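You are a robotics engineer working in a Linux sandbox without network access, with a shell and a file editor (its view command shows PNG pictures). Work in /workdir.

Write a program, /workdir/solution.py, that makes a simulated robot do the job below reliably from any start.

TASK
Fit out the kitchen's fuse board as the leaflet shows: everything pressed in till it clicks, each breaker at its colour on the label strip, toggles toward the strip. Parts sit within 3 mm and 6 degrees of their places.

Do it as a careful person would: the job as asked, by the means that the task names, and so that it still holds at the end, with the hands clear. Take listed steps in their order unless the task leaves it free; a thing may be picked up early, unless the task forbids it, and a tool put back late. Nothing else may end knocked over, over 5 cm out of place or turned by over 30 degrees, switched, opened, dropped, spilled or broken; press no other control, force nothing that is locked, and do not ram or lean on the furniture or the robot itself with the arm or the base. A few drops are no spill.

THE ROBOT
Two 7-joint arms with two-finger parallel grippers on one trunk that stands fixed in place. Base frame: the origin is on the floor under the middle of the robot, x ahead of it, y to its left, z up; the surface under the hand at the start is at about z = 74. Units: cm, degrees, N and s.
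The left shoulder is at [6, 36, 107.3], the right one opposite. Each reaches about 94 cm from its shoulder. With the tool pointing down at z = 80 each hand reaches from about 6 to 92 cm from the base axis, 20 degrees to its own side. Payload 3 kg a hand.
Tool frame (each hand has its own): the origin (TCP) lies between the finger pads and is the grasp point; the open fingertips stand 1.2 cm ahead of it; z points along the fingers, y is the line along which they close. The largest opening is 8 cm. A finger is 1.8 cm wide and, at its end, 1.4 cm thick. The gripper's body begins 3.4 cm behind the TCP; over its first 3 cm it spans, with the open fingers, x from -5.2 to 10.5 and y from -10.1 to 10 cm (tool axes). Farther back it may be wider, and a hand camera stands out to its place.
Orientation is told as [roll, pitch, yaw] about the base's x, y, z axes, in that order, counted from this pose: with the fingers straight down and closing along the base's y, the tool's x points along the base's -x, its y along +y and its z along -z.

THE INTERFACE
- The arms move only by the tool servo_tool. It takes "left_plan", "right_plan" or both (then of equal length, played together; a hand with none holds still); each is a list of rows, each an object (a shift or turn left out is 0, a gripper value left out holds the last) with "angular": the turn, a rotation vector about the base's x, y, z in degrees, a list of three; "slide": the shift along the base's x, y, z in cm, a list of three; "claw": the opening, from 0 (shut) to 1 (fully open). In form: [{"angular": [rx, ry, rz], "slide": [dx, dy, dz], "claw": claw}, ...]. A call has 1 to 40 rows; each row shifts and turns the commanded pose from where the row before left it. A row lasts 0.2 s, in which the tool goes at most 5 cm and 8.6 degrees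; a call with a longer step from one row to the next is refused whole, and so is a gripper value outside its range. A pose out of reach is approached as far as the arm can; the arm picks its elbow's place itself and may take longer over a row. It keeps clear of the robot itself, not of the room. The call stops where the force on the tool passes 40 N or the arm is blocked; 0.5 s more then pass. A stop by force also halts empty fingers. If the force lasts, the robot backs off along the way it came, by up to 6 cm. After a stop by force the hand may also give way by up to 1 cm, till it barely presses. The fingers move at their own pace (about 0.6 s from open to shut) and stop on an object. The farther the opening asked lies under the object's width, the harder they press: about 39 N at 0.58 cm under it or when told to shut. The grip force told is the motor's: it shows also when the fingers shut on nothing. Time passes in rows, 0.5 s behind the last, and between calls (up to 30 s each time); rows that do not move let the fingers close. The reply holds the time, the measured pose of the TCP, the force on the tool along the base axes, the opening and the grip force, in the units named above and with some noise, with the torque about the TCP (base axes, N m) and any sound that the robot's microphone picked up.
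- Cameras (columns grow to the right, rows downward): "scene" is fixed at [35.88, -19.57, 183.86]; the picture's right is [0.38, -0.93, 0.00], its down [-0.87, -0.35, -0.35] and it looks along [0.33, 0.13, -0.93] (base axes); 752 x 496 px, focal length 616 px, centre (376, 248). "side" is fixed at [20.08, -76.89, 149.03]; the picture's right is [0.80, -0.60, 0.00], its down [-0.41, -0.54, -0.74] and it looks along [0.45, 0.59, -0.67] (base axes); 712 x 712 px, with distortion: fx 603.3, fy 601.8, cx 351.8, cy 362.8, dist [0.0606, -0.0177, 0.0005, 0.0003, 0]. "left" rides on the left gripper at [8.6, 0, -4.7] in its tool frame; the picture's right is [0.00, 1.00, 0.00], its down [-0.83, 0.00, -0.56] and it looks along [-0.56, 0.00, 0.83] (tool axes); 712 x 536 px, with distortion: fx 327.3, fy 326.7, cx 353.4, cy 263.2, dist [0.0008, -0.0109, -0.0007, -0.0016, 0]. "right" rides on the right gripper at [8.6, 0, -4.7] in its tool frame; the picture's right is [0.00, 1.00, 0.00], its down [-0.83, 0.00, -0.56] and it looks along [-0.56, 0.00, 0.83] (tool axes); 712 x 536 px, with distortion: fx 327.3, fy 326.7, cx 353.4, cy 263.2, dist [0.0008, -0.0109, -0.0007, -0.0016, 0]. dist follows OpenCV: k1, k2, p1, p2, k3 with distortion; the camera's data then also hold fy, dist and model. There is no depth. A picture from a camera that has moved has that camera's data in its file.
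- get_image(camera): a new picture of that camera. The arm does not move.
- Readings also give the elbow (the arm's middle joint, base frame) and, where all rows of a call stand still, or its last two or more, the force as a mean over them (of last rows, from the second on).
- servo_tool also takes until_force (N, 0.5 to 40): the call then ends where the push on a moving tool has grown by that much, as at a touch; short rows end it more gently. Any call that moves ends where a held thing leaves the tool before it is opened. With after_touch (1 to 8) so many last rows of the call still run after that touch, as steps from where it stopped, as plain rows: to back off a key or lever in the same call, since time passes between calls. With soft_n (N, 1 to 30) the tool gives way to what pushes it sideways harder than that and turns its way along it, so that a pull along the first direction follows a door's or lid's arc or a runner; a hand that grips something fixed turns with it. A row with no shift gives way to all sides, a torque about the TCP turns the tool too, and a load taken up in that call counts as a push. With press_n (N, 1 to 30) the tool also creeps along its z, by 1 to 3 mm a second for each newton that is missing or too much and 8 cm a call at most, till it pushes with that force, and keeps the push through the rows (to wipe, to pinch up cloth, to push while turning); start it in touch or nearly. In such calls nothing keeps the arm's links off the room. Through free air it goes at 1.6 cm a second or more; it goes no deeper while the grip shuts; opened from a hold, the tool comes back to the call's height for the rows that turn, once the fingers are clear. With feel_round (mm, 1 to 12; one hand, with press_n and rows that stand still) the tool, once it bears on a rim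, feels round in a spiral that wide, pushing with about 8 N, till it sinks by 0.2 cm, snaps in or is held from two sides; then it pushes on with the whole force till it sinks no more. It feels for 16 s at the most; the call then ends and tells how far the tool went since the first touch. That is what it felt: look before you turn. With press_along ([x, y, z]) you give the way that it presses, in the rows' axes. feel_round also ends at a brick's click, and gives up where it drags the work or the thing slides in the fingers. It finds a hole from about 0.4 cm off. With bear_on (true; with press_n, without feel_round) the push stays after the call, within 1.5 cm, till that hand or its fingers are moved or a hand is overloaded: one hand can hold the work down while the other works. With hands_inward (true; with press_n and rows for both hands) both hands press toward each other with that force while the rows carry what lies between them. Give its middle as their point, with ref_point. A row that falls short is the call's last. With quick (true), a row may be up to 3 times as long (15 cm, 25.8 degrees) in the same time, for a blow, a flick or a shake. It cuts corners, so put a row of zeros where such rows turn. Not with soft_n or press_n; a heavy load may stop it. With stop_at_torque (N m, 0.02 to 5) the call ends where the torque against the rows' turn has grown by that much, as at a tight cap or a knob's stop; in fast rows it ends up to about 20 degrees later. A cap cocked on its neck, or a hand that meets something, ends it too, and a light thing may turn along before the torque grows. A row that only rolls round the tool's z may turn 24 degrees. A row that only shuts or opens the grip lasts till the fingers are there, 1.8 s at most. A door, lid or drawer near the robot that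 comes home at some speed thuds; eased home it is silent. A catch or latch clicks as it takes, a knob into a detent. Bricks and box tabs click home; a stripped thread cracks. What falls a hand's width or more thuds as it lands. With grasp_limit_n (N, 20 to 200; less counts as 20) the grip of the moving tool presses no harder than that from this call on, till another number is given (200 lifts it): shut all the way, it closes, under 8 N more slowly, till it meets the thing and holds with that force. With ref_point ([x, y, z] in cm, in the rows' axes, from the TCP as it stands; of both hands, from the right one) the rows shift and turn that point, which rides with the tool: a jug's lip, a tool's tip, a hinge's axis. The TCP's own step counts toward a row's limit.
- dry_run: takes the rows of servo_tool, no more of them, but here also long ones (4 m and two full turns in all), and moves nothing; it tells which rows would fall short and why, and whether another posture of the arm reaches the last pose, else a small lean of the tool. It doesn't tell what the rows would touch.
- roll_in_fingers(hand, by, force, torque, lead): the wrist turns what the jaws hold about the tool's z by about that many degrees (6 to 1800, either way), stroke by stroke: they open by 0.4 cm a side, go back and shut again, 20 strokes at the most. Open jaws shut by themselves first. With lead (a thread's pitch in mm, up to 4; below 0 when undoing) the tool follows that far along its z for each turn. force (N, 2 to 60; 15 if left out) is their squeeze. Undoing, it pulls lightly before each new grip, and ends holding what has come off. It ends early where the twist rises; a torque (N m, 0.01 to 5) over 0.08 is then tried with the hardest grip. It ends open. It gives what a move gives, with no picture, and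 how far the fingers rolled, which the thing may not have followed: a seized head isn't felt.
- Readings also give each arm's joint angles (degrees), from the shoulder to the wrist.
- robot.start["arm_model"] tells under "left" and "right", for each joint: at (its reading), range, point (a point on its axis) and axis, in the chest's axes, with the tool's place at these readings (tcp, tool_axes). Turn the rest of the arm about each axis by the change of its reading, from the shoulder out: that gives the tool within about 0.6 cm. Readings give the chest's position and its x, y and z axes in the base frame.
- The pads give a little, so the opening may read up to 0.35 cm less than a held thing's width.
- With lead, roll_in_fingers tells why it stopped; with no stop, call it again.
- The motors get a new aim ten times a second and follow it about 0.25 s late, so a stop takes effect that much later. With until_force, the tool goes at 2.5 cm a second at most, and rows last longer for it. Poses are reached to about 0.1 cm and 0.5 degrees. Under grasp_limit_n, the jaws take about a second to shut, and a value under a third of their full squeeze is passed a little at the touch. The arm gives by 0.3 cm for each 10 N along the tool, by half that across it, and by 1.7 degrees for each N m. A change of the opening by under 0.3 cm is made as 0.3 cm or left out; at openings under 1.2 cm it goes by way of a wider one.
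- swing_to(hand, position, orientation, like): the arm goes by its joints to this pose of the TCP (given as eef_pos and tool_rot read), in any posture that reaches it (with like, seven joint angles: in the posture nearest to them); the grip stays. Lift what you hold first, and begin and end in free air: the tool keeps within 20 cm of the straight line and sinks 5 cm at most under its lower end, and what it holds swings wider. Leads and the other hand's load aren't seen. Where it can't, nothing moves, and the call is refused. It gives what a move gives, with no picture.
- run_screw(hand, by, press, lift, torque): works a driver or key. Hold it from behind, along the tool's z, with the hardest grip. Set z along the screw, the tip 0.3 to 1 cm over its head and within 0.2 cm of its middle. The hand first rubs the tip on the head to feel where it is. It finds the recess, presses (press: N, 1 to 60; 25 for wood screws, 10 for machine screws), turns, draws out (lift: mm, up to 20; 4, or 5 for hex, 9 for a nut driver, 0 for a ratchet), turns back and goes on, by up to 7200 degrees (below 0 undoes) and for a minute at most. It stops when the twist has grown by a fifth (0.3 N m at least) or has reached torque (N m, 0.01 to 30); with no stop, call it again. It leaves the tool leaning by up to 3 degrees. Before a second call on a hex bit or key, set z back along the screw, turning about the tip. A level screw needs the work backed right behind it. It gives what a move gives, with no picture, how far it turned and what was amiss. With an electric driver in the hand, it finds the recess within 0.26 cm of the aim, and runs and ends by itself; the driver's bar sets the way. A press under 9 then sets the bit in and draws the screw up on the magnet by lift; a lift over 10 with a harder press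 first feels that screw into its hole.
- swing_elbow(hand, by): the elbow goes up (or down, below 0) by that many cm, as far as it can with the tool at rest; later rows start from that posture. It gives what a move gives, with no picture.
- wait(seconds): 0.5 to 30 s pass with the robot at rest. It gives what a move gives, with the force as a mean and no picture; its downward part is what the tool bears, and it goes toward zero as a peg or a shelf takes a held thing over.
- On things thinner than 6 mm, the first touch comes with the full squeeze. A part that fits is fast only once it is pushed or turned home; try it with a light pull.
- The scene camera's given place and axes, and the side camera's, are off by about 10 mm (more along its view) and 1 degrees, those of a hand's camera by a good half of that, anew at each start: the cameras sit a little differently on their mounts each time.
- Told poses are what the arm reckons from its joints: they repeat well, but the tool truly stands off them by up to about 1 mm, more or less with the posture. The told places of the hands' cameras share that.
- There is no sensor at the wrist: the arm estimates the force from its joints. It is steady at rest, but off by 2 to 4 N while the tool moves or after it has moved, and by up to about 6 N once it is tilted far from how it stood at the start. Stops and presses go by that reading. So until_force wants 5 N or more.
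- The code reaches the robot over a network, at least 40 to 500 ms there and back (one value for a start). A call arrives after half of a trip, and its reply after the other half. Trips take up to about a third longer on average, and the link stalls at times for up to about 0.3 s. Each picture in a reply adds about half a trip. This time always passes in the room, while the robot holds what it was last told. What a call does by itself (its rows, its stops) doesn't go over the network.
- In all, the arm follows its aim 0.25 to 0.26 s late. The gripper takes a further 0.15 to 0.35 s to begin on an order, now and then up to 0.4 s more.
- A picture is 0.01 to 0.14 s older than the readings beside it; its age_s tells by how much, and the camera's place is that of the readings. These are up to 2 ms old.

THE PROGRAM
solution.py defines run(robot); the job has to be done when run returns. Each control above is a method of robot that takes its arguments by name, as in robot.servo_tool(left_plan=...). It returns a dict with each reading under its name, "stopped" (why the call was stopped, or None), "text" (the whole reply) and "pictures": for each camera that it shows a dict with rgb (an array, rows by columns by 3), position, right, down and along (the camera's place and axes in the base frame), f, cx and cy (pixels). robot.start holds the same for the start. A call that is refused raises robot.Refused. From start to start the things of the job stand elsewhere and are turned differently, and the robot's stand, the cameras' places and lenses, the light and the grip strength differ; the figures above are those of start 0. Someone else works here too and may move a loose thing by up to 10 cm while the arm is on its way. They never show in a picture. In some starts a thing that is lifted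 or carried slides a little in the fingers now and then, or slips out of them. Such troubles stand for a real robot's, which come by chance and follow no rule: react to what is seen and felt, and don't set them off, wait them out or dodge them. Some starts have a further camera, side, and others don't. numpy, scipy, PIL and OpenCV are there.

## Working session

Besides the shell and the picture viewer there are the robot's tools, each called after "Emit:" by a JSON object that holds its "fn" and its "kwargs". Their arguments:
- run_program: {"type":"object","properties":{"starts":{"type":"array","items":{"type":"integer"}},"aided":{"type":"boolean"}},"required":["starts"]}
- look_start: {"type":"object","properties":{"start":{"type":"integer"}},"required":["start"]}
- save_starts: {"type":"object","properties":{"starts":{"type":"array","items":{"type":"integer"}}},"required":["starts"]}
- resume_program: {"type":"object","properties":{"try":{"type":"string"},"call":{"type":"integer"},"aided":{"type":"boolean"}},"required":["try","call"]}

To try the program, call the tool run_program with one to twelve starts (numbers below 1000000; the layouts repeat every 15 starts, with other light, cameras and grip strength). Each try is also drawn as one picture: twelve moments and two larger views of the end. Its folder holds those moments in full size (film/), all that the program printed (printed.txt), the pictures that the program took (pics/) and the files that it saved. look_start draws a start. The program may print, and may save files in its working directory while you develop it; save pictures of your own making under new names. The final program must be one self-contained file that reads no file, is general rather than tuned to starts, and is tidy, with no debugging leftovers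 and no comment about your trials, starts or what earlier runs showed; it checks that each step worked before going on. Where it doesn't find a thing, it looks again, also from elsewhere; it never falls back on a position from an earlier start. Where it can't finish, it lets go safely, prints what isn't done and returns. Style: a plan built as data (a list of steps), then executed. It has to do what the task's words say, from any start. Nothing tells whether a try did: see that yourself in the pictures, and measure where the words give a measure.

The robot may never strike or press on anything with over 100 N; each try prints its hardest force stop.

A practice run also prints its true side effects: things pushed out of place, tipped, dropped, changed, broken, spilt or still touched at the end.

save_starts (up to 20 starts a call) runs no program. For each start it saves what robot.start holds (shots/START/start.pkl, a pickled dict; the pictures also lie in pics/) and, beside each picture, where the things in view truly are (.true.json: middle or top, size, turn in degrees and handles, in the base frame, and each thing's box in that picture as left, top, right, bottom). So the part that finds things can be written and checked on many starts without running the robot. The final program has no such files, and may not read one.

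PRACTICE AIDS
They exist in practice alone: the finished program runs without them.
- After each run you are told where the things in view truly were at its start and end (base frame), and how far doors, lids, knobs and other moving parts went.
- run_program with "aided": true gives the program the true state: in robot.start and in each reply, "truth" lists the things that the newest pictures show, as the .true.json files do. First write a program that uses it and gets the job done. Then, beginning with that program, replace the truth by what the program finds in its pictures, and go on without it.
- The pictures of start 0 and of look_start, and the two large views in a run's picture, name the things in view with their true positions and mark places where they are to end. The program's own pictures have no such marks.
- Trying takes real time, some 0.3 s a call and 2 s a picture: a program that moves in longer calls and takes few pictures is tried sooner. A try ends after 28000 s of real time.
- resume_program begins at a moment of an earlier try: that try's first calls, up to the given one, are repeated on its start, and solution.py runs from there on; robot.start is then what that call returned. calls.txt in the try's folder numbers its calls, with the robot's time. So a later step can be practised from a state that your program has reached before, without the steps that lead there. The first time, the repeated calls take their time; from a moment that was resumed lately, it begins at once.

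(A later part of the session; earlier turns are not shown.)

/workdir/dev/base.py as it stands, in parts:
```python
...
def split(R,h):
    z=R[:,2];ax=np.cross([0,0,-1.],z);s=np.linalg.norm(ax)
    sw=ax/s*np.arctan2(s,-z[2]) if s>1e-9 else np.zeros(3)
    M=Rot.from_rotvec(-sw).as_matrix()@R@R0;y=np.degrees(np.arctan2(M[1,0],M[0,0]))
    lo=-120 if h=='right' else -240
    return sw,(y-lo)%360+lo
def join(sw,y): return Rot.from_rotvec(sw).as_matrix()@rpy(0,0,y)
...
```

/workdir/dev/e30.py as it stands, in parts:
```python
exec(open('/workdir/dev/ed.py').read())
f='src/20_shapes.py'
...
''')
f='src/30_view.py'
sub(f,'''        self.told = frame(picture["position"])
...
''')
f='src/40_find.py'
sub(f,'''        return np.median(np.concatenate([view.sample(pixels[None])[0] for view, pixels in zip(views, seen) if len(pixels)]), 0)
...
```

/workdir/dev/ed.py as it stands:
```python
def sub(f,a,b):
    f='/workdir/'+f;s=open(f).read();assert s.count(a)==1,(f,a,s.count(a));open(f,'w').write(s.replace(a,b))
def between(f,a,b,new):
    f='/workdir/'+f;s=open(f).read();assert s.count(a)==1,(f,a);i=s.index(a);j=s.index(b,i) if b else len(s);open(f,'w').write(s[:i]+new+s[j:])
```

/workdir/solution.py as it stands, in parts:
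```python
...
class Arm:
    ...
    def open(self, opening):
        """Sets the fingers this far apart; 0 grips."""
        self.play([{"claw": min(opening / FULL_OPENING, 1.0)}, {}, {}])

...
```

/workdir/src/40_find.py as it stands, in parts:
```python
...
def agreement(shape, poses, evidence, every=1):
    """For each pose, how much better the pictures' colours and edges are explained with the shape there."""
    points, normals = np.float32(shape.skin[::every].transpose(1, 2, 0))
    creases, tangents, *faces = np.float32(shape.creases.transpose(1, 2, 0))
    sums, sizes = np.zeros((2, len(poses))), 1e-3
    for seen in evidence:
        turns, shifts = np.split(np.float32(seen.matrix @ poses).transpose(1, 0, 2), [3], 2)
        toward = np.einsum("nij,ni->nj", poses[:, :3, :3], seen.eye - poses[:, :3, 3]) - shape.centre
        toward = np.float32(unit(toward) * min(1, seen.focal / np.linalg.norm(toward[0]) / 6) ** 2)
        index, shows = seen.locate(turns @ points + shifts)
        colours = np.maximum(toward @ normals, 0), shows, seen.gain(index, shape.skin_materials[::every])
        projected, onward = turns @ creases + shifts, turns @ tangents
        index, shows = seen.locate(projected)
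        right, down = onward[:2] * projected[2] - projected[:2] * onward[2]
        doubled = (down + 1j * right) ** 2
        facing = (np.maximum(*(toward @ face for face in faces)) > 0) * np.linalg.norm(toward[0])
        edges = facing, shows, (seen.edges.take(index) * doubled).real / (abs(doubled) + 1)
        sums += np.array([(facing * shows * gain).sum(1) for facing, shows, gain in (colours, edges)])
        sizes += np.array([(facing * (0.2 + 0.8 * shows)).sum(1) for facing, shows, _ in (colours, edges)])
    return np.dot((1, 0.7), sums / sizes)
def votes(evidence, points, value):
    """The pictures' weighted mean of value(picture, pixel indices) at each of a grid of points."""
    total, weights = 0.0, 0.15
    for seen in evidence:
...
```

```bash
cd /workdir; python3 - <<'E'
exec(open('/workdir/dev/ed.py').read())
sub('src/40_find.py','''sums / sizes)
def votes''','''sums / sizes)


def votes''')
E
./build.sh final; python3 - <<'E'
import re,ast
L=open('/workdir/solution.py').read().split('\n')
for i,l in enumerate(L):
    if re.match(r'(def |class |@)',l) and not L[i-1].startswith(('@','#')) and (L[i-1] or L[i-2]): print('blank',i+1,l)
    if l.startswith('# ---'): print(i+1,repr(L[i-2][:20]),repr(L[i-1]),l,repr(L[i+1][:20]),repr(L[i+2][:20]))
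    if l!=l.rstrip(): print('trail',i+1)
src='\n'.join(L);T=ast.parse(src)
names=[n.name for n in ast.walk(T) if isinstance(n,(ast.FunctionDef,ast.ClassDef))]+[t.id for n in T.body if isinstance(n,ast.Assign) for x in n.targets for t in ast.walk(x) if isinstance(t,ast.Name)]
print('unused',[n for n in set(names) if len(re.findall(r'\b%s\b'%n,src))<2])
E
```

```text
1773 solution.py
10 'from scipy.spatial.t' '' # ---------------------------------------------------------------- geometry '' 'TABLE_Z = 74.0'
135 'NOTHING = Solids.of(' '' # ------------------------------------------------------------------ shapes '# Every shape has x ' ''
300 'LEAFLET_LEAN = frame' '' # ------------------------------------------------------------------ pictures '' 'class View:'
blank 302 class View:
468 '    values = solve(e' '    return nudged(board, (*values[:2], 0, 0, 0, values[2])), dict(zip(cameras, values[3:].reshape(-1, 6)))' # ------------------------------------------------------------ finding things '' '# Material, then mea'
832 '    return labels' '' # -------------------------------------------------------------------- arms '' 'DOWN = np.diag([-1.0'
1030 '        return self.' '' # --------------------------------------------------------- choosing a grip '' 'TABLE = Solids.of([('
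1318 '        return self.' '' # ------------------------------------------------- what stands where, as seen '' '# Where each hand lo'
1571 '        return nudge' '' # ----------------------------------------------------------------- the job '' 'BAR_COLOURS = ("gree'
unused ['run', '__getitem__', '__add__', '__len__']
```

```bash
cd /workdir; cat > build.sh <<'E'
#!/bin/bash
cd /workdir
python3 - "$1" <<'P'
import sys,glob,ast
fs=sorted(glob.glob('src/[0-8]*.py' if sys.argv[1]=='final' else 'src/[0-9]*.py'))
s='\n\n\n'.join(open(f).read().strip('\n') for f in fs)+'\n'
ast.parse(s);open('solution.py','w').write(s);print(s.count('\n'),'lines',sys.argv[1] or 'dev')
P
E
python3 - <<'E'
exec(open('/workdir/dev/ed.py').read())
sub('src/30_view.py','''# ------------------------------------------------------------------ pictures

class''','''# ---------------------------------------------------------------- pictures


class''')
sub('src/40_find.py','# ------------------------------------------------------------ finding things','# ---------------------------------------------------------- finding things')
E
./build.sh; grep -n "^# ---" solution.py; grep -c stress solution.py; cp -r src src_026; free -m; df -h /workdir | tail -1
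```

```text
1869 lines dev
10:# ---------------------------------------------------------------- geometry
136:# ------------------------------------------------------------------ shapes
302:# ---------------------------------------------------------------- pictures
473:# ---------------------------------------------------------- finding things
838:# -------------------------------------------------------------------- arms
1037:# --------------------------------------------------------- choosing a grip
1326:# ------------------------------------------------- what stands where, as seen
1580:# ----------------------------------------------------------------- the job
1785:# ---- development logging only (not part of the final program)
0
               total        used        free      shared  buff/cache   available
Mem:            3984         393        3305          13         530        3591
Swap:              0           0           0
/dev/vda        252G  8.5G   73G  11% /
```

Emit:
{"fn": "run_program", "kwargs": {"starts": [84,85,86,87,88,89], "aided": true}}

```text
start 84: the program ran to its end; ended at 1330 s after 684 calls; force stops 0; side effects: none; picture: runs/026_start84/film.png
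truly, at the start (base frame, cm): cable grommet middle [70.4, 12.0, 74.8], turned -87.0 degrees; cable grommet middle [68.3, -59.8, 74.8], turned -73.0 degrees; cable grommet middle [81.5, -55.5, 74.8], turned -62.0 degrees; green earth bar middle [93.1, -43.8, 75.2], turned -93.0 degrees; blue neutral bar middle [85.9, 5.6, 75.2], turned -64.0 degrees; blue neutral bar middle [92.5, 20.5, 75.2], turned -74.0 degrees; red main switch middle [72.6, 4.4, 77.6], turned -112.0 degrees; black trip switch middle [61.7, 2.1, 77.6], turned -90.0 degrees; purple breaker middle [61.0, -46.0, 77.6], turned -91.0 degrees; blue breaker middle [62.9, 19.3, 77.6], turned -117.0 degrees; orange breaker middle [61.4, -35.3, 77.6], turned -117.0 degrees; green breaker middle [73.2, 17.8, 77.6], turned -74.0 degrees; white blank middle [62.8, 29.0, 77.3], turned -63.0 degrees; black trip switch middle [78.0, -42.0, 77.6], turned -101.0 degrees; purple breaker middle [59.0, 11.9, 77.6], turned -85.0 degrees; purple breaker middle [62.3, -54.1, 77.6], turned -71.0 degrees
truly, at the end (base frame, cm): cable grommet middle [83.2, -27.0, 75.7], turned 169.0 degrees; cable grommet middle [83.2, -7.0, 75.7], turned -158.0 degrees; cable grommet middle [83.2, -17.0, 75.7], turned -75.0 degrees; green earth bar middle [78.6, -7.0, 76.8], turned -90.0 degrees; blue neutral bar middle [78.6, -17.0, 76.8], turned -90.0 degrees; blue neutral bar middle [78.6, -27.0, 76.8], turned -90.0 degrees; red main switch middle [71.5, -4.4, 79.4], turned -90.0 degrees; black trip switch middle [71.5, -20.6, 79.4], turned -90.0 degrees; purple breaker middle [71.5, -23.3, 79.4], turned -90.0 degrees; blue breaker middle [71.5, -12.5, 79.4], turned -90.0 degrees; orange breaker middle [71.5, -14.3, 79.4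], turned -90.0 degrees; green breaker middle [71.5, -28.7, 79.4], turned -90.0 degrees; white blank middle [71.5, -30.5, 79.1], turned -90.0 degrees; black trip switch middle [71.5, -8.0, 79.4], turned -90.0 degrees; purple breaker middle [71.5, -10.7, 79.4], turned -90.0 degrees; purple breaker middle [71.5, -25.1, 79.4], turned -90.0 degrees
right hole: the part left the fingers; looking again.
label 11 of the strip: the part left the fingers; looking again.
All parts clicked home.
real 1679 s, 684 calls, 437 MB

start 85: the program ran to its end; ended at 1020 s after 504 calls; force stops 0; side effects: none; picture: runs/026_start85/film.png
truly, at the start (base frame, cm): cable grommet middle [75.5, 29.5, 74.8], turned -52.0 degrees; cable grommet middle [67.5, -65.6, 74.8], turned -78.0 degrees; cable grommet middle [74.4, -46.9, 74.8], turned -97.0 degrees; green earth bar middle [84.3, -37.7, 75.2], turned -117.0 degrees; blue neutral bar middle [72.2, 9.9, 75.2], turned -94.0 degrees; blue neutral bar middle [85.8, 23.3, 75.2], turned -112.0 degrees; red main switch middle [76.0, 2.2, 77.6], turned -91.0 degrees; black trip switch middle [59.1, 5.9, 77.6], turned -89.0 degrees; purple breaker middle [63.0, -48.9, 77.6], turned -110.0 degrees; blue breaker middle [64.4, 18.1, 77.6], turned -83.0 degrees; orange breaker middle [82.4, -50.1, 77.6], turned -90.0 degrees; green breaker middle [74.6, 17.1, 77.6], turned -98.0 degrees; white blank middle [63.2, 24.4, 77.3], turned -98.0 degrees; black trip switch middle [73.4, -40.6, 77.6], turned -80.0 degrees; purple breaker middle [61.3, 12.4, 77.6], turned -108.0 degrees; purple breaker middle [62.9, -54.5, 77.6], turned -89.0 degrees
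truly, at the end (base frame, cm): cable grommet middle [83.2, -27.0, 75.7], turned -61.0 degrees; cable grommet middle [83.2, -7.0, 75.7], turned -123.0 degrees; cable grommet middle [83.2, -17.0, 75.7], turned 138.0 degrees; green earth bar middle [78.6, -7.0, 76.8], turned -90.0 degrees; blue neutral bar middle [78.6, -17.0, 76.8], turned -90.0 degrees; blue neutral bar middle [0.1, -21.2, 5.8], turned -170.0 degrees; red main switch middle [76.0, 2.2, 77.6], turned -91.0 degrees; black trip switch middle [59.1, 5.9, 77.6], turned -89.0 degrees; purple breaker middle [63.0, -48.9, 77.6], turned -110.0 degrees; blue breaker middle [64.4, 18.1, 77.6], turned -83.0 degrees; orange breaker middle [82.4, -50.1, 77.6], turned -90.0 degrees; green breaker middle [74.6, 17.1, 77.6], turned -98.0 degrees; white blank middle [63.2, 24.4, 77.3], turned -98.0 degrees; black trip switch middle [73.4, -40.6, 77.6], turned -80.0 degrees; purple breaker middle [61.3, 12.4, 77.6], turned -108.0 degrees; purple breaker middle [62.9, -54.5, 77.6], turned -89.0 degrees
middle rib: the part left the fingers; looking again.
right rib: no blue bar was found; looking again.
right rib: no blue bar was found; looking again.
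Stopped: no blue bar was found. Not fitted: blue bar at right rib; red module at label 1 of the strip; black module at label 2 of the strip; purple module at label 3 of the strip; blue module at label 4 of the strip; orange module at label 5 of the strip; green module at label 6 of the strip; white module at label 7 of the strip; black module at label 8 of the strip; purple module at label 9 of the strip; purple module at label 10 of the strip; orange module at label 11 of the strip; green module at label 12 of the strip; white module at label 13 of the strip.
real 1394 s, 504 calls, 614 MB

start 86: the program ran to its end; ended at 1398 s after 683 calls; force stops 1, the hardest at 44 N; side effects: none; picture: runs/026_start86/film.png
truly, at the start (base frame, cm): cable grommet middle [76.8, 25.8, 74.8], turned -105.0 degrees; cable grommet middle [67.7, -64.0, 74.8], turned -82.0 degrees; cable grommet middle [87.4, -45.6, 74.8], turned -77.0 degrees; green earth bar middle [83.2, -42.8, 75.2], turned -88.0 degrees; blue neutral bar middle [85.9, 6.2, 75.2], turned -96.0 degrees; blue neutral bar middle [83.9, 22.2, 75.2], turned -109.0 degrees; red main switch middle [78.8, 5.9, 77.6], turned -75.0 degrees; black trip switch middle [62.0, 3.9, 77.6], turned -92.0 degrees; purple breaker middle [62.4, -47.8, 77.6], turned -71.0 degrees; blue breaker middle [59.1, 20.7, 77.6], turned -83.0 degrees; orange breaker middle [74.8, -47.4, 77.6], turned -88.0 degrees; green breaker middle [74.4, 20.6, 77.6], turned -84.0 degrees; white blank middle [65.2, 29.9, 77.3], turned -95.0 degrees; black trip switch middle [75.7, -39.6, 77.6], turned -92.0 degrees; purple breaker middle [60.1, 15.4, 77.6], turned -80.0 degrees; purple breaker middle [63.4, -53.4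, 77.6], turned -101.0 degrees
truly, at the end (base frame, cm): cable grommet middle [83.2, -27.0, 75.7], turned -97.0 degrees; cable grommet middle [83.2, -7.0, 75.7], turned -127.0 degrees; cable grommet middle [83.2, -17.0, 75.7], turned -69.0 degrees; green earth bar middle [78.6, -7.0, 76.8], turned -90.0 degrees; blue neutral bar middle [78.6, -27.0, 76.8], turned -90.0 degrees; blue neutral bar middle [78.6, -17.0, 76.8], turned -90.0 degrees; red main switch middle [71.5, -4.4, 79.4], turned -90.0 degrees; black trip switch middle [71.5, -8.0, 79.4], turned -90.0 degrees; purple breaker middle [71.5, -25.1, 79.4], turned -90.0 degrees; blue breaker middle [71.5, -12.5, 79.4], turned -90.0 degrees; orange breaker middle [71.5, -26.9, 79.4], turned -90.0 degrees; green breaker middle [71.5, -28.7, 79.4], turned -90.0 degrees; white blank middle [71.5, -30.5, 79.1], turned -90.0 degrees; black trip switch middle [71.5, -20.6, 79.4], turned -90.0 degrees; purple breaker middle [71.5, -23.3, 79.4], turned -90.0 degrees; purple breaker middle [71.5, -10.7, 79.4], turned -90.0 degrees
right hole: the fingers did not close on the grommet as they should; looking again.
label 5 of the strip: the part left the fingers; looking again.
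All parts clicked home.
real 1637 s, 683 calls, 435 MB

start 87: the program ran to its end; ended at 1462 s after 753 calls; force stops 0; side effects: none; picture: runs/026_start87/film.png
truly, at the start (base frame, cm): cable grommet middle [83.9, 19.1, 74.8], turned -80.0 degrees; cable grommet middle [65.4, -60.9, 74.8], turned -94.0 degrees; cable grommet middle [86.4, -57.9, 74.8], turned -101.0 degrees; green earth bar middle [86.6, -38.7, 75.2], turned -98.0 degrees; blue neutral bar middle [84.1, 7.1, 75.2], turned -73.0 degrees; blue neutral bar middle [90.1, 17.1, 75.2], turned -99.0 degrees; red main switch middle [73.3, 8.0, 77.6], turned -98.0 degrees; black trip switch middle [62.5, 4.0, 77.6], turned -53.0 degrees; purple breaker middle [60.7, -46.5, 77.6], turned -84.0 degrees; blue breaker middle [63.2, 20.1, 77.6], turned -89.0 degrees; orange breaker middle [72.2, -48.2, 77.6], turned -94.0 degrees; green breaker middle [76.5, 19.4, 77.6], turned -96.0 degrees; white blank middle [65.4, 30.3, 77.3], turned -98.0 degrees; black trip switch middle [75.9, -41.0, 77.6], turned -64.0 degrees; purple breaker middle [62.9, 14.5, 77.6], turned -105.0 degrees; purple breaker middle [59.2, -54.4, 77.6], turned -105.0 degrees
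truly, at the end (base frame, cm): cable grommet middle [83.2, -27.0, 75.7], turned -123.0 degrees; cable grommet middle [83.2, -7.0, 75.7], turned -167.0 degrees; cable grommet middle [83.2, -17.0, 75.7], turned -104.0 degrees; green earth bar middle [78.6, -7.0, 76.8], turned -90.0 degrees; blue neutral bar middle [78.6, -27.0, 76.8], turned -90.0 degrees; blue neutral bar middle [78.6, -17.0, 76.8], turned -90.0 degrees; red main switch middle [71.5, -4.4, 79.4], turned -90.0 degrees; black trip switch middle [71.5, -8.0, 79.4], turned -90.0 degrees; purple breaker middle [71.5, -23.3, 79.4], turned -90.0 degrees; blue breaker middle [71.5, -12.5, 79.4], turned -90.0 degrees; orange breaker middle [71.5, -14.3, 79.4], turned -90.0 degrees; green breaker middle [71.5, -28.7, 79.4], turned -90.0 degrees; white blank middle [71.5, -30.5, 79.1], turned -90.0 degrees; black trip switch middle [71.5, -20.6, 79.4], turned -90.0 degrees; purple breaker middle [71.5, -25.1, 79.4], turned -90.0 degrees; purple breaker middle [71.5, -10.7, 79.4], turned -90.0 degrees
right hole: the part left the fingers; looking again.
middle rib: the fingers did not close on the blue bar as they should; looking again.
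label 12 of the strip: the part left the fingers; looking again.
All parts clicked home.
real 1800 s, 753 calls, 435 MB

start 88: the program ran to its end; ended at 1183 s after 643 calls; force stops 1, the hardest at 40 N; side effects: none; picture: runs/026_start88/film.png
truly, at the start (base frame, cm): cable grommet middle [84.6, 32.8, 74.8], turned -77.0 degrees; cable grommet middle [70.6, -55.8, 74.8], turned -119.0 degrees; cable grommet middle [90.9, -46.7, 74.8], turned -101.0 degrees; green earth bar middle [85.7, -31.9, 75.2], turned -109.0 degrees; blue neutral bar middle [90.3, 16.3, 75.2], turned -104.0 degrees; blue neutral bar middle [90.5, 30.0, 75.2], turned -95.0 degrees; red main switch middle [74.3, 15.3, 77.6], turned -74.0 degrees; black trip switch middle [64.2, 17.3, 77.6], turned -91.0 degrees; purple breaker middle [60.4, -39.0, 77.6], turned -95.0 degrees; blue breaker middle [64.4, 27.7, 77.6], turned -81.0 degrees; orange breaker middle [76.9, -36.4, 77.6], turned -88.0 degrees; green breaker middle [77.4, 27.7, 77.6], turned -83.0 degrees; white blank middle [60.7, 34.7, 77.3], turned -72.0 degrees; black trip switch middle [76.0, -29.5, 77.6], turned -89.0 degrees; purple breaker middle [62.2, 22.9, 77.6], turned -92.0 degrees; purple breaker middle [70.7, -48.0, 77.6], turned -80.0 degrees
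truly, at the end (base frame, cm): cable grommet middle [83.2, 3.0, 75.7], turned -103.0 degrees; cable grommet middle [83.2, -7.0, 75.7], turned -159.0 degrees; cable grommet middle [83.2, -17.0, 75.7], turned -115.0 degrees; green earth bar middle [78.6, 3.0, 76.8], turned -90.0 degrees; blue neutral bar middle [78.6, -17.0, 76.8], turned -90.0 degrees; blue neutral bar middle [78.6, -7.0, 76.8], turned -90.0 degrees; red main switch middle [71.5, 5.6, 79.4], turned -90.0 degrees; black trip switch middle [71.5, 2.0, 79.4], turned -90.0 degrees; purple breaker middle [71.5, -0.7, 79.4], turned -90.0 degrees; blue breaker middle [71.5, -2.5, 79.4], turned -90.0 degrees; orange breaker middle [71.5, -4.3, 79.4], turned -90.0 degrees; green breaker middle [71.5, -18.7, 79.4], turned -90.0 degrees; white blank middle [71.5, -20.5, 79.1], turned -90.0 degrees; black trip switch middle [71.5, -10.6, 79.4], turned -90.0 degrees; purple breaker middle [71.5, -15.1, 79.4], turned -90.0 degrees; purple breaker middle [71.5, -13.3, 79.4], turned -90.0 degrees
label 7 of the strip: the white module is not where it was seen; looking again.
label 7 of the strip: the white module is not held as it was taken; looking again.
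All parts clicked home.
real 1450 s, 643 calls, 440 MB

start 89: the program ran to its end; ended at 933 s after 416 calls; force stops 0; side effects: none; picture: runs/026_start89/film.png
truly, at the start (base frame, cm): cable grommet middle [77.6, 29.3, 74.8], turned -119.0 degrees; cable grommet middle [72.6, -54.3, 74.8], turned -91.0 degrees; cable grommet middle [77.4, -60.2, 74.8], turned -69.0 degrees; green earth bar middle [93.6, -36.8, 75.2], turned -106.0 degrees; blue neutral bar middle [84.5, 5.3, 75.2], turned -74.0 degrees; blue neutral bar middle [80.8, 18.3, 75.2], turned -97.0 degrees; red main switch middle [72.4, 6.8, 77.6], turned -84.0 degrees; black trip switch middle [60.0, 2.2, 77.6], turned -82.0 degrees; purple breaker middle [59.2, -47.7, 77.6], turned -95.0 degrees; blue breaker middle [61.7, 8.2, 77.6], turned -107.0 degrees; orange breaker middle [75.8, -45.8, 77.6], turned -80.0 degrees; green breaker middle [73.6, 19.9, 77.6], turned -78.0 degrees; white blank middle [65.8, 26.2, 77.3], turned -102.0 degrees; black trip switch middle [76.6, -38.6, 77.6], turned -95.0 degrees; purple breaker middle [61.7, 15.4, 77.6], turned -81.0 degrees; purple breaker middle [64.6, -53.2, 77.6], turned -99.0 degrees
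truly, at the end (base frame, cm): cable grommet middle [83.2, -27.0, 75.7], turned 24.0 degrees; cable grommet middle [83.2, -17.0, 75.7], turned -135.0 degrees; cable grommet middle [83.2, -7.0, 75.7], turned -129.0 degrees; green earth bar middle [95.8, -33.2, 74.7], turned -103.0 degrees; blue neutral bar middle [84.5, 5.3, 75.2], turned -74.0 degrees; blue neutral bar middle [80.8, 18.3, 75.2], turned -97.0 degrees; red main switch middle [72.4, 6.8, 77.6], turned -84.0 degrees; black trip switch middle [60.0, 2.2, 77.6], turned -82.0 degrees; purple breaker middle [59.2, -47.7, 77.6], turned -95.0 degrees; blue breaker middle [61.7, 8.2, 77.6], turned -107.0 degrees; orange breaker middle [68.0, -73.6, 77.6], turned -150.0 degrees; green breaker middle [73.6, 19.9, 77.6], turned -78.0 degrees; white blank middle [65.8, 26.2, 77.3], turned -102.0 degrees; black trip switch middle [60.4, -73.5, 77.6], turned 180.0 degrees; purple breaker middle [61.7, 15.4, 77.6], turned -81.0 degrees; purple breaker middle [64.6, -53.2, 77.6], turned -99.0 degrees
right hole: the fingers did not close on the grommet as they should; looking again.
left rib: the fingers did not close on the green bar as they should; looking again.
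left rib: no grip on the green bar was found; looking again.
left rib: no grip on the green bar was found; looking again.
Stopped: no grip on the green bar was found. Not fitted: green bar at left rib; blue bar at middle rib; blue bar at right rib; red module at label 1 of the strip; black module at label 2 of the strip; purple module at label 3 of the strip; blue module at label 4 of the strip; orange module at label 5 of the strip; green module at label 6 of the strip; white module at label 7 of the strip; black module at label 8 of the strip; purple module at label 9 of the strip; purple module at label 10 of the strip; orange module at label 11 of the strip; green module at label 12 of the strip; white module at label 13 of the strip.
real 1082 s, 416 calls, 493 MB
```

```bash
cd /workdir; grep -n -E "^MOVE|  !|INSPECT|^parts" runs/026_start85/log.txt | cut -c1-260 | head -30; n=$(grep -n "  !" runs/026_start85/log.txt | head -1 | cut -d: -f1); sed -n "$((n-22)),$((n+3))p" runs/026_start85/log.txt | cut -c1-260
```

```text
26:parts t19 missing [] greb(84.3,-37.6,-27 q0.87) blub(85.7,23.3,-22 q0.74) blub(72.1,9.9,-4 q0.70) redu(76.0,2.2,-1 q0.82) puru(62.9,-54.5,1 q0.70) bluu(64.3,18.1,7 q0.74) orau(82.4,-50.1,-0 q0.81) greu(74.6,17.1,-7 q0.83) puru(61.2,12.4,-18 q0.67) puru(63.0
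28:MOVE c41 for grommet left hole: right grommet [ 67.51 -65.57  74.82] w3.0/4.6 tilt20 head45 st58.8 -> SEAT tilt20 head0 st68.9 cost 2.3 t22.6
54:MOVE c63 for grommet middle hole: right grommet [ 74.4  -46.91  74.82] w3.0/4.6 tilt10 head-55 st63.8 -> SEAT tilt10 head180 st68.3 cost 1.6 t1.2
81:MOVE c86 for grommet right hole: left grommet [75.4  29.46 74.82] w3.0/4.6 tilt0 head-7 st61.9 -> park[60.49 -7.5 ] up0 tilt0 head0 st61.9 cost 10.8 t10.8
97:MOVE c102 for grommet right hole: right grommet [60.49 -7.5  74.83] w3.0/4.6 tilt5 head15 st52.2 -> SEAT tilt5 head0 st68.0 cost 1.0 t8.5
121:MOVE c123 for green bar left rib: right green bar [ 84.31 -37.65  75.25] w1.4/3.8 tilt10 head48 st68.3 -> SEAT tilt10 head90 st68.8 cost 6.7 t0.6
145:MOVE c144 for blue bar middle rib: left blue bar [85.74 23.31 75.25] w7.0/8.0 tilt10 head-22 st69.7 -> park[60.49 -7.5 ] up0 tilt10 head0 st59.5 cost 10.7 t6.2
163:MOVE c162 for blue bar middle rib: right blue bar [60.49 -7.5  75.25] w7.0/8.0 tilt0 head0 st53.9 -> SEAT tilt0 head0 st66.9 cost 0.2 t8.5
173:  !press_home: the part left the fingers
205:  INSPECT blue bar [76.02  0.9  76.67] q0.00 4 -> None [('red main switch', [76.0, 2.2, 77.6], 0)]
206:parts t39 missing ['blue bar'] blub(72.1,9.9,-4 q0.62) redu(76.0,2.2,-1 q0.86) puru(62.9,-54.5,1 q0.77) bluu(64.4,18.0,7 q0.78) orau(82.4,-50.0,0 q0.81) greu(74.6,17.1,-7 q0.88) puru(61.2,12.4,-19 q0.74) puru(63.0,-48.9,-20 q0.75) orau(78.9,10.7,-15 q0.77)
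238:  INSPECT blue bar [ 65.61 -12.92  76.08] q0.00 4 -> None []
239:parts t58 missing ['blue bar'] blub(72.1,9.9,-4 q0.73) redu(76.0,2.1,-1 q0.94) puru(62.9,-54.5,1 q0.86) bluu(64.3,18.1,7 q0.88) orau(82.4,-50.1,0 q0.86) greu(74.6,17.1,-8 q0.93) puru(61.2,12.4,-18 q0.85) puru(63.0,-48.9,-20 q0.90) orau(78.9,10.7,-15 q0.84)
242:MOVE c272 for blue bar middle rib: left blue bar [72.15  9.9  75.25] w1.4/3.0 tilt5 head-94 st64.5 -> park[ 58.99 -12.  ] up0 tilt5 head-120 st64.6 cost 16.5 t11.7
259:MOVE c289 for blue bar middle rib: right blue bar [ 58.99 -12.    75.25] w7.0/8.0 tilt5 head-30 st49.7 -> SEAT tilt5 head0 st65.3 cost 0.4 t6.3
284:  !choose: no blue bar was found
312:  INSPECT blue bar [75.85  0.98 77.12] q0.00 4 -> None [('red main switch', [76.0, 2.2, 77.6], 0)]
313:parts t47 missing ['blue bar'] redu(76.0,2.1,-1 q0.93) puru(62.9,-54.6,1 q0.73) bluu(64.4,18.0,7 q0.77) orau(82.4,-50.0,0 q0.76) greu(74.6,17.1,-8 q0.91) puru(61.2,12.4,-18 q0.68) puru(63.0,-48.9,-20 q0.73) orau(78.9,10.7,-15 q0.76) greu(61.3,-42.1,24 q0.7
346:  INSPECT blue bar [ 78.61 -16.68  77.46] q0.00 4 -> None [('blue neutral bar', [78.6, -17.0, 76.8], 0)]
347:parts t48 missing ['blue bar'] redu(76.0,2.1,-1 q1.02) puru(62.9,-54.6,1 q0.85) bluu(64.4,18.1,7 q0.84) orau(82.4,-50.1,0 q0.88) greu(74.6,17.1,-8 q0.96) puru(61.2,12.4,-18 q0.80) puru(63.0,-48.9,-19 q0.88) orau(78.9,10.7,-15 q0.81) greu(61.3,-42.1,24 q0.8
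348:  !choose: no blue bar was found
378:  INSPECT blue bar [76.74  1.31 77.35] q0.00 4 -> None [('red main switch', [76.0, 2.2, 77.6], 0)]
379:parts t40 missing ['blue bar'] redu(76.0,2.2,-1 q0.92) puru(62.9,-54.5,1 q0.77) bluu(64.4,18.0,7 q0.79) orau(82.4,-50.0,0 q0.82) greu(74.6,17.1,-8 q0.87) puru(61.2,12.4,-18 q0.74) puru(63.0,-48.9,-20 q0.76) orau(78.9,10.7,-15 q0.76) greu(61.3,-42.1,24 q0.7
413:  INSPECT blue bar [ 78.62 -16.99  77.16] q0.00 4 -> None [('blue neutral bar', [78.6, -17.0, 76.8], 0)]
414:parts t65 missing ['blue bar'] redu(76.0,2.2,-1 q0.95) puru(62.9,-54.5,1 q0.86) bluu(64.3,18.1,7 q0.84) orau(82.4,-50.1,0 q0.88) greu(74.6,17.1,-8 q0.93) puru(61.2,12.4,-18 q0.80) puru(63.0,-48.9,-20 q0.92) orau(78.9,10.7,-15 q0.82) greu(61.3,-42.1,24 q0.8
415:  !choose: no blue bar was found
    c150 l n2 until=8  [85.84, 23.32, 75.64] [-0.1, -10.0, -22.3] F [2.0, 1.0, 0.9] op 7.97 0.1 t 294.9 
    c151 l n3  [85.84, 23.34, 75.64] [-0.1, -10.0, -22.0] F [1.3, 0.3, 0.4] op 6.93 42.0 t 296.4 
    c152 l n16  [60.51, -7.52, 84.93] [-0.1, -9.8, -0.2] F [2.0, 0.4, 0.1] op 6.93 42.1 t 300.3 
    c153 elbow left [49.2, 39.2, -10.8, 98.6, 0.9, 35.2, 40.3] None
  hold [ 0.04  0.04 -0.  ]/[ 0.2 -0.9  0.1] share 0.82 of 2
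    c155 l n2  [60.51, -7.56, 84.92] [-0.2, -9.1, -0.1] F [2.1, 1.1, 1.5] op 6.93 42.5 t 302.4 
    c156 l n19 until=6  [60.52, -7.57, 76.29] [-0.2, -9.0, -0.1] F [2.2, 0.7, 0.1] op 6.93 42.3 t 306.8 
    c157 l n7 until=6  [60.49, -7.6, 75.65] [-0.2, -9.1, -0.1] F [1.5, -0.3, 1.4] op 6.93 41.5 t 308.4 ['stopped in row 5 (left hand): the force on the tool changed by as much as was asked; the c']
    c158 l n3  [60.48, -7.6, 75.64] [-0.2, -9.1, -0.1] F [1.5, -0.4, 1.1] op 7.99 0.0 t 309.8 
    c159 l n2  [60.45, -7.48, 80.12] [-0.2, -9.1, -0.1] F [1.8, -0.1, -0.5] op 7.99 0.1 t 310.7 
    c160 l n28  [39.99, 62.87, 103.29] [-0.1, -0.5, 0.2] F [1.2, 1.4, 0.3] op 7.99 0.0 t 317.8 
    c161 swing left [-37.7, -17.0, -0.7, 143.0, -0.3, 54.0, -38.1] None
MOVE c162 for blue bar middle rib: right blue bar [60.49 -7.5  75.25] w7.0/8.0 tilt0 head0 st53.9 -> SEAT tilt0 head0 st66.9 cost 0.2 t8.5
    c163 r n3  [40.05, -63.01, 103.25] [0.0, 0.1, 0.2] F [-0.3, 0.5, 0.7] op 7.99 0.1 t 322.0 
    c164 r n20  [60.55, -7.48, 84.13] [-0.1, 0.1, 0.2] F [-0.4, 0.1, 0.9] op 7.99 0.1 t 326.8 
    c165 elbow right [24.2, 30.2, 3.4, 112.7, -2.7, 37.3, 29.1] None
  place [-0.05 -0.09 -0.  ]/[ 0.  -0.  -0.2] share 0.92 True
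    c167 r n2  [60.51, -7.64, 84.16] [0.0, 0.1, -0.3] F [-0.3, 0.1, 0.4] op 7.99 0.0 t 329.0 
    c168 r n19 until=6  [60.47, -7.62, 75.49] [0.0, -0.3, -0.3] F [-0.2, 0.7, 2.2] op 7.99 0.0 t 333.4 
    c169 r n2 until=8  [60.47, -7.62, 75.51] [0.0, -0.3, -0.3] F [-0.4, 0.8, 2.1] op 7.99 0.0 t 334.3 
    c170 r n3  [60.47, -7.63, 75.51] [0.0, -0.3, -0.3] F [-0.4, 0.8, 2.0] op 6.93 41.3 t 336.4 
    c171 r n9  [65.21, -10.07, 81.55] [-0.1, 0.1, -0.2] F [-1.2, 0.0, 0.0] op 0.0 32.9 t 338.2 ['heard: thud, thud', 'stopped in row 4 (right hand): the held thing left the tool; the commanded pose is now the']
  !press_home: the part left the fingers
    c172 r n3  [65.21, -10.07, 81.53] [-0.1, 0.1, -0.2] F [-1.3, 0.0, -0.4] op 7.97 0.1 t 340.2 
    c173 r n3  [65.21, -10.09, 88.04] [-0.1, 0.1, -0.2] F [-0.4, 0.5, -0.5] op 7.97 0.1 t 341.3 
    c174 r n3  [65.21, -10.09, 88.01] [-0.1, 0.1, -0.2] F [-0.5, 0.5, -0.3] op 7.97 0.0 t 342.5 
```

```bash
cd /workdir; grep -n -E "^MOVE|  !|INSPECT|^parts" runs/026_start89/log.txt | cut -c1-230 | head -50
```

```text
27:parts t20 missing [] greb(93.7,-36.8,-16 q0.94) blub(84.5,5.3,16 q1.02) blub(80.7,18.4,-7 q0.84) redu(72.4,6.8,6 q0.87) puru(64.6,-53.2,-8 q0.79) bluu(61.7,8.2,-17 q0.72) orau(71.9,12.7,-7 q0.76) greu(73.6,20.0,12 q0.86) puru(6
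29:MOVE c42 for grommet left hole: right grommet [ 77.51 -60.14  74.82] w3.0/4.6 tilt20 head61 st66.8 -> SEAT tilt20 head0 st68.9 cost 2.2 t17.0
53:MOVE c62 for grommet middle hole: right grommet [ 72.67 -54.27  74.82] w3.0/4.6 tilt0 head45 st61.2 -> SEAT tilt0 head0 st71.4 cost 8.6 t1.0
77:MOVE c83 for grommet right hole: left grommet [77.52 29.38 74.82] w3.0/4.6 tilt0 head-110 st64.0 -> park[ 59.05 -11.95] up0 tilt0 head0 st63.7 cost 10.9 t7.3
85:  !take: the fingers did not close on the grommet as they should
118:  INSPECT grommet [84.74 25.87 74.82] q1.13 4 -> [84.74 25.89 74.82] up[ 0. -0.  1.] q1.64 [('cable grommet', [84.8, 25.8, 74.8], 0)]
119:parts t37 missing [] greb(93.6,-36.8,-16 q0.88) blub(84.5,5.3,16 q0.94) blub(80.7,18.4,-7 q0.79) redu(72.4,6.8,6 q0.85) puru(64.6,-53.2,-8 q0.88) bluu(61.7,8.2,-17 q0.71) orau(71.9,12.7,-8 q0.74) greu(73.6,20.0,12 q0.88) puru(
120:MOVE c141 for grommet right hole: left grommet [84.74 25.89 74.82] w3.0/4.6 tilt10 head0 st68.4 -> park[ 59.05 -11.95] up0 tilt10 head-180 st66.3 cost 11.3 t4.7
137:MOVE c158 for grommet right hole: right grommet [ 59.05 -11.95  74.83] w3.0/4.6 tilt5 head30 st49.0 -> SEAT tilt5 head0 st68.0 cost 1.0 t5.6
163:MOVE c180 for green bar left rib: right black module [ 76.72 -38.62  77.63] w4.5/6.1 tilt0 head85 st62.3 -> park[ 60.55 -73.45] up0 tilt0 head-0 st57.5 cost 1.0 t1.2
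179:MOVE c196 for green bar left rib: right orange module [ 75.91 -45.8   77.63] w4.5/6.1 tilt0 head100 st62.2 -> park[ 68.05 -73.45] up0 tilt0 head30 st63.9 cost 1.2 t1.2
195:MOVE c212 for green bar left rib: right green bar [ 93.64 -36.76  75.25] w7.0/8.0 tilt40 head179 st70.0 -> park[ 75.55 -64.45] up0 tilt40 head105 st61.6 cost 20.6 t0.9
204:  !take: the fingers did not close on the green bar as they should
237:  INSPECT green bar [ 97.28 -34.28  75.21] q1.06 4 -> [ 97.2  -34.28  75.25] up[ 0. -0.  1.] q0.87 [('green earth bar', [97.2, -34.3, 75.2], 0)]
244:  INSPECT orange module [ 67.95 -73.86  77.48] q0.10 4 -> [ 68.03 -73.63  77.64] up[-0. -0.  1.] q0.56 [('orange breaker', [68.0, -73.6, 77.6], 0)]
245:parts t93 missing [] blub(84.5,5.3,16 q0.96) blub(80.7,18.4,-7 q0.84) redu(72.4,6.8,6 q0.90) puru(64.6,-53.2,-8 q0.85) bluu(61.8,8.2,-17 q0.76) orau(71.9,12.7,-7 q0.79) greu(73.6,20.0,12 q0.87) puru(61.7,15.5,9 q0.80) puru(59.
246:MOVE c281 for green bar left rib: right green bar [ 97.2  -34.28  75.25] w0.0/0.0 tilt45 head195 st71.5 -> drag[ 92.2  -34.28] up0 tilt45 head195 st66.7 cost 86.7 t4.8
264:  INSPECT green bar [ 92.2  -34.28  75.25] q1.00 4 -> [ 95.98 -33.25  74.69] up[ 1. -0.  0.] q0.64 [('green earth bar', [95.8, -33.2, 74.7], 90)]
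265:  !choose: no grip on the green bar was found
294:  INSPECT green bar [ 96.04 -33.19  74.69] q0.99 4 -> [ 95.84 -33.2   74.8 ] up[1.   0.   0.03] q1.11 [('green earth bar', [95.8, -33.2, 74.7], 90)]
301:  INSPECT orange module [ 67.9  -73.7   77.49] q0.09 4 -> [ 68.02 -73.63  77.64] up[-0. -0.  1.] q0.55 [('orange breaker', [68.0, -73.6, 77.6], 0)]
302:parts t100 missing [] blub(84.5,5.3,16 q1.01) blub(80.7,18.4,-8 q0.90) redu(72.4,6.8,6 q0.90) puru(64.6,-53.2,-8 q0.87) bluu(61.7,8.3,-17 q0.78) orau(71.9,12.7,-7 q0.78) greu(73.6,20.0,12 q0.90) puru(61.7,15.5,9 q0.83) puru(59
303:  !choose: no grip on the green bar was found
333:  INSPECT green bar [ 96.05 -33.21  74.69] q0.98 4 -> [ 95.99 -33.17  74.69] up[ 1. -0.  0.] q1.04 [('green earth bar', [95.8, -33.2, 74.7], 90)]
340:  INSPECT orange module [ 68.11 -73.66  77.49] q0.08 4 -> [ 68.05 -73.63  77.64] up[-0. -0.  1.] q0.55 [('orange breaker', [68.0, -73.6, 77.6], 0)]
341:parts t80 missing [] blub(84.5,5.3,16 q1.01) blub(80.7,18.4,-7 q0.85) redu(72.4,6.8,6 q0.88) puru(64.6,-53.2,-8 q0.84) bluu(61.7,8.2,-17 q0.75) orau(71.9,12.7,-7 q0.75) greu(73.6,20.0,12 q0.88) puru(61.7,15.5,9 q0.80) puru(59.
342:  !choose: no grip on the green bar was found
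```

```bash
cd /workdir; sed -n "77,88p;195,206p;246,256p" runs/026_start89/log.txt | cut -c1-240; cat dev/t_slips.py; grep -n "did not close" runs/0{16,20,24,26}*/log.txt | cut -c1-150
```

```text
MOVE c83 for grommet right hole: left grommet [77.52 29.38 74.82] w3.0/4.6 tilt0 head-110 st64.0 -> park[ 59.05 -11.95] up0 tilt0 head0 st63.7 cost 10.9 t7.3
    c84 l n3  [40.03, 62.96, 103.24] [0.1, -0.1, -0.3] F [-1.1, -0.5, -0.3] op 4.6 0.2 t 175.6 
    c85 l n18  [77.44, 29.33, 84.01] [-0.3, 0.0, -110.4] F [-0.7, -1.3, 0.2] op 4.6 0.0 t 179.9 
  place [-0.    0.06  0.  ]/[0.  0.  0.2] share 1.00 True
    c87 l n2  [77.62, 29.41, 84.08] [0.5, -0.1, -110.3] F [-0.7, -2.6, 0.4] op 4.6 0.0 t 181.1 
    c88 l n19 until=6  [77.62, 29.42, 75.37] [0.2, 0.1, -110.0] F [0.4, -0.6, 0.5] op 4.6 0.2 t 185.6 
    c89 l n2 until=8  [77.54, 29.39, 75.55] [-0.2, -0.2, -110.0] F [-0.5, -2.5, -0.4] op 4.6 0.0 t 186.6 
    c90 l n3  [77.54, 29.4, 75.54] [-0.2, -0.2, -110.0] F [-0.5, -2.5, -0.4] op 0.0 32.1 t 188.4 
  !take: the fingers did not close on the grommet as they should
    c91 l n3  [77.54, 29.39, 75.54] [-0.2, -0.2, -110.0] F [-0.4, -2.4, -0.4] op 4.55 0.1 t 190.0 
    c92 l n5  [77.53, 29.48, 88.0] [-0.2, -0.1, -110.0] F [1.4, -1.6, 1.3] op 4.55 0.0 t 191.7 
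    c93 r n3  [40.07, -62.95, 103.15] [-0.1, 0.3, 0.1] F [0.0, -0.5, -1.8] op 7.96 0.0 t 193.3 
MOVE c212 for green bar left rib: right green bar [ 93.64 -36.76  75.25] w7.0/8.0 tilt40 head179 st70.0 -> park[ 75.55 -64.45] up0 tilt40 head105 st61.6 cost 20.6 t0.9
    c213 r n3  [67.72, -73.65, 84.45] [0.2, -0.4, 29.7] F [0.3, -0.1, -1.1] op 8.0 0.0 t 428.3 
    c214 r n25  [92.76, -36.88, 85.88] [0.2, 39.6, 179.1] F [0.7, -2.3, -2.7] op 8.0 0.1 t 433.9 
    c215 elbow right [-11.1, 64.9, 13.9, 64.3, -31.5, 13.6, -160.4] None
  place [-0.03 -0.05 -0.  ]/[ 0.  -0.   0.3] share 0.80 True
    c217 r n2  [92.64, -36.76, 85.86] [-0.1, 40.1, 178.9] F [2.1, -1.9, -2.8] op 8.0 0.1 t 436.3 
    c218 r n22 until=6  [92.6, -36.75, 75.73] [-0.2, 40.1, 178.9] F [-0.7, -0.6, -2.7] op 8.0 0.1 t 441.4 
    c219 r n2 until=8  [92.66, -36.85, 75.82] [-0.2, 40.1, 178.9] F [0.9, -2.5, -1.4] op 8.0 0.0 t 442.4 
    c220 r n3  [92.68, -36.78, 75.81] [0.3, 40.2, 179.2] F [1.3, -1.9, -2.5] op 0.0 34.8 t 444.6 
  !take: the fingers did not close on the green bar as they should
    c221 r n3  [92.68, -36.78, 75.81] [0.3, 40.2, 179.2] F [1.1, -1.8, -2.5] op 8.0 0.0 t 446.4 
    c222 r n5  [92.64, -36.77, 88.05] [0.3, 40.2, 179.2] F [1.7, -2.0, -0.8] op 8.0 0.1 t 448.1 
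MOVE c281 for green bar left rib: right green bar [ 97.2  -34.28  75.25] w0.0/0.0 tilt45 head195 st71.5 -> drag[ 92.2  -34.28] up0 tilt45 head195 st66.7 cost 86.7 t4.8
    c282 r n3  [66.78, -75.8, 85.84] [-0.3, -0.1, -121.4] F [0.2, -0.2, -2.1] op 0.0 35.1 t 593.5 
    c283 r n40  [90.94, -42.63, 86.44] [-30.2, 24.3, 140.2] F [0.9, -2.0, -2.8] op 0.0 34.6 t 602.4 
    c284 r n8  [95.33, -36.67, 86.53] [0.3, 45.2, -165.0] F [2.5, -1.1, -1.5] op 0.0 34.7 t 604.6 
    c285 elbow right [-14.5, 72.4, 24.6, 55.0, -9.8, 13.1, -201.8] None
  place [ 0.04 -0.04 -0.  ]/[-0.   0.   0.1] share 0.79 True
    c287 r n2  [95.13, -36.77, 86.53] [0.1, 44.8, -165.0] F [0.6, -1.4, -1.6] op 0.0 34.6 t 607.6 
    c288 r n17 until=6  [95.12, -36.8, 78.59] [0.1, 45.0, -164.6] F [1.7, -1.4, -3.1] op 0.0 34.8 t 611.6 
    c289 r n7 until=6  [95.07, -36.74, 78.07] [0.1, 45.0, -164.6] F [2.1, -1.4, -0.7] op 0.0 34.9 t 613.1 ['stopped in row 4 (right hand): the force on the tool changed by as much as was asked; the ']
    c290 r n21 press=8  [90.86, -36.74, 76.61] [-1.3, 44.8, -167.2] F [17.7, -0.2, 7.8] op 0.0 35.2 t 617.9 
    c291 r n2  [90.18, -36.75, 80.19] [0.1, 45.1, -164.9] F [0.9, -1.9, -1.0] op 0.0 34.7 t 618.9 
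import glob,re,sys
for f in sorted(f for a in sys.argv[1:] for f in glob.glob('/workdir/runs/%s*/log.txt'%a)):
    L=open(f).read().split('\n');n=sum(l.startswith('MOVE') for l in L);print(f[14:-8],n,'moves')
    for i,l in enumerate(L):
        if 'left the tool' in l:
            mv=next(x for x in L[i::-1] if x.startswith('MOVE'));m=re.search(r': (\w+) ([\w ]+?) \[\s*([-\d.]+)\s+([-\d.]+).*w([\d.]+)/',mv)
            nx=next((x for x in L[i:] if x.startswith(('parts','MOVE'))),'');ins=[x for x in L[i:L.index(nx,i)] if 'INSPECT' in x and 'None' not in x.split('->')[1][:6]]
            print('   ',m.group(2),'w'+m.group(5),'from',m.group(3),m.group(4),'row',re.search(r'row (\d+)',l[l.index('stopped'):]).group(1),'of',re.search(r' n(\d+)',l).group(1),'at',re.search(r'\[[^]]*\]',l).group(0),'thud'*('thud' in l),'->',re.sub(r'\s+',' ',ins[-1].split('->')[1].split('q0')[0]) if ins else re.search(r'missing \[[^]]*\]',nx+'missing []').group(0))
runs/016_start44/log.txt:117:  !take: the fingers did not close on the green bar as they should
runs/016_start50/log.txt:214:  !take: the fingers did not close on the grommet as they should
runs/016_start53/log.txt:245:  !take: the fingers did not close on the blue bar as they should
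runs/016_start55/log.txt:140:  !take: the fingers did not close on the grommet as they should
runs/020_start44/log.txt:36:  !take: the fingers did not close on the grommet as they should
runs/020_start59/log.txt:37:  !take: the fingers did not close on the grommet as they should
runs/020_start65/log.txt:273:  !take: the fingers did not close on the blue bar as they should
runs/024_start64/log.txt:36:  !take: the fingers did not close on the grommet as they should
runs/024_start65/log.txt:113:  !take: the fingers did not close on the grommet as they should
runs/024_start73/log.txt:143:  !take: the fingers did not close on the blue bar as they should
runs/024_start75/log.txt:188:  !take: the fingers did not close on the green bar as they should
runs/026_start86/log.txt:103:  !take: the fingers did not close on the grommet as they should
runs/026_start87/log.txt:210:  !take: the fingers did not close on the blue bar as they should
runs/026_start89/log.txt:85:  !take: the fingers did not close on the grommet as they should
runs/026_start89/log.txt:204:  !take: the fingers did not close on the green bar as they should
```

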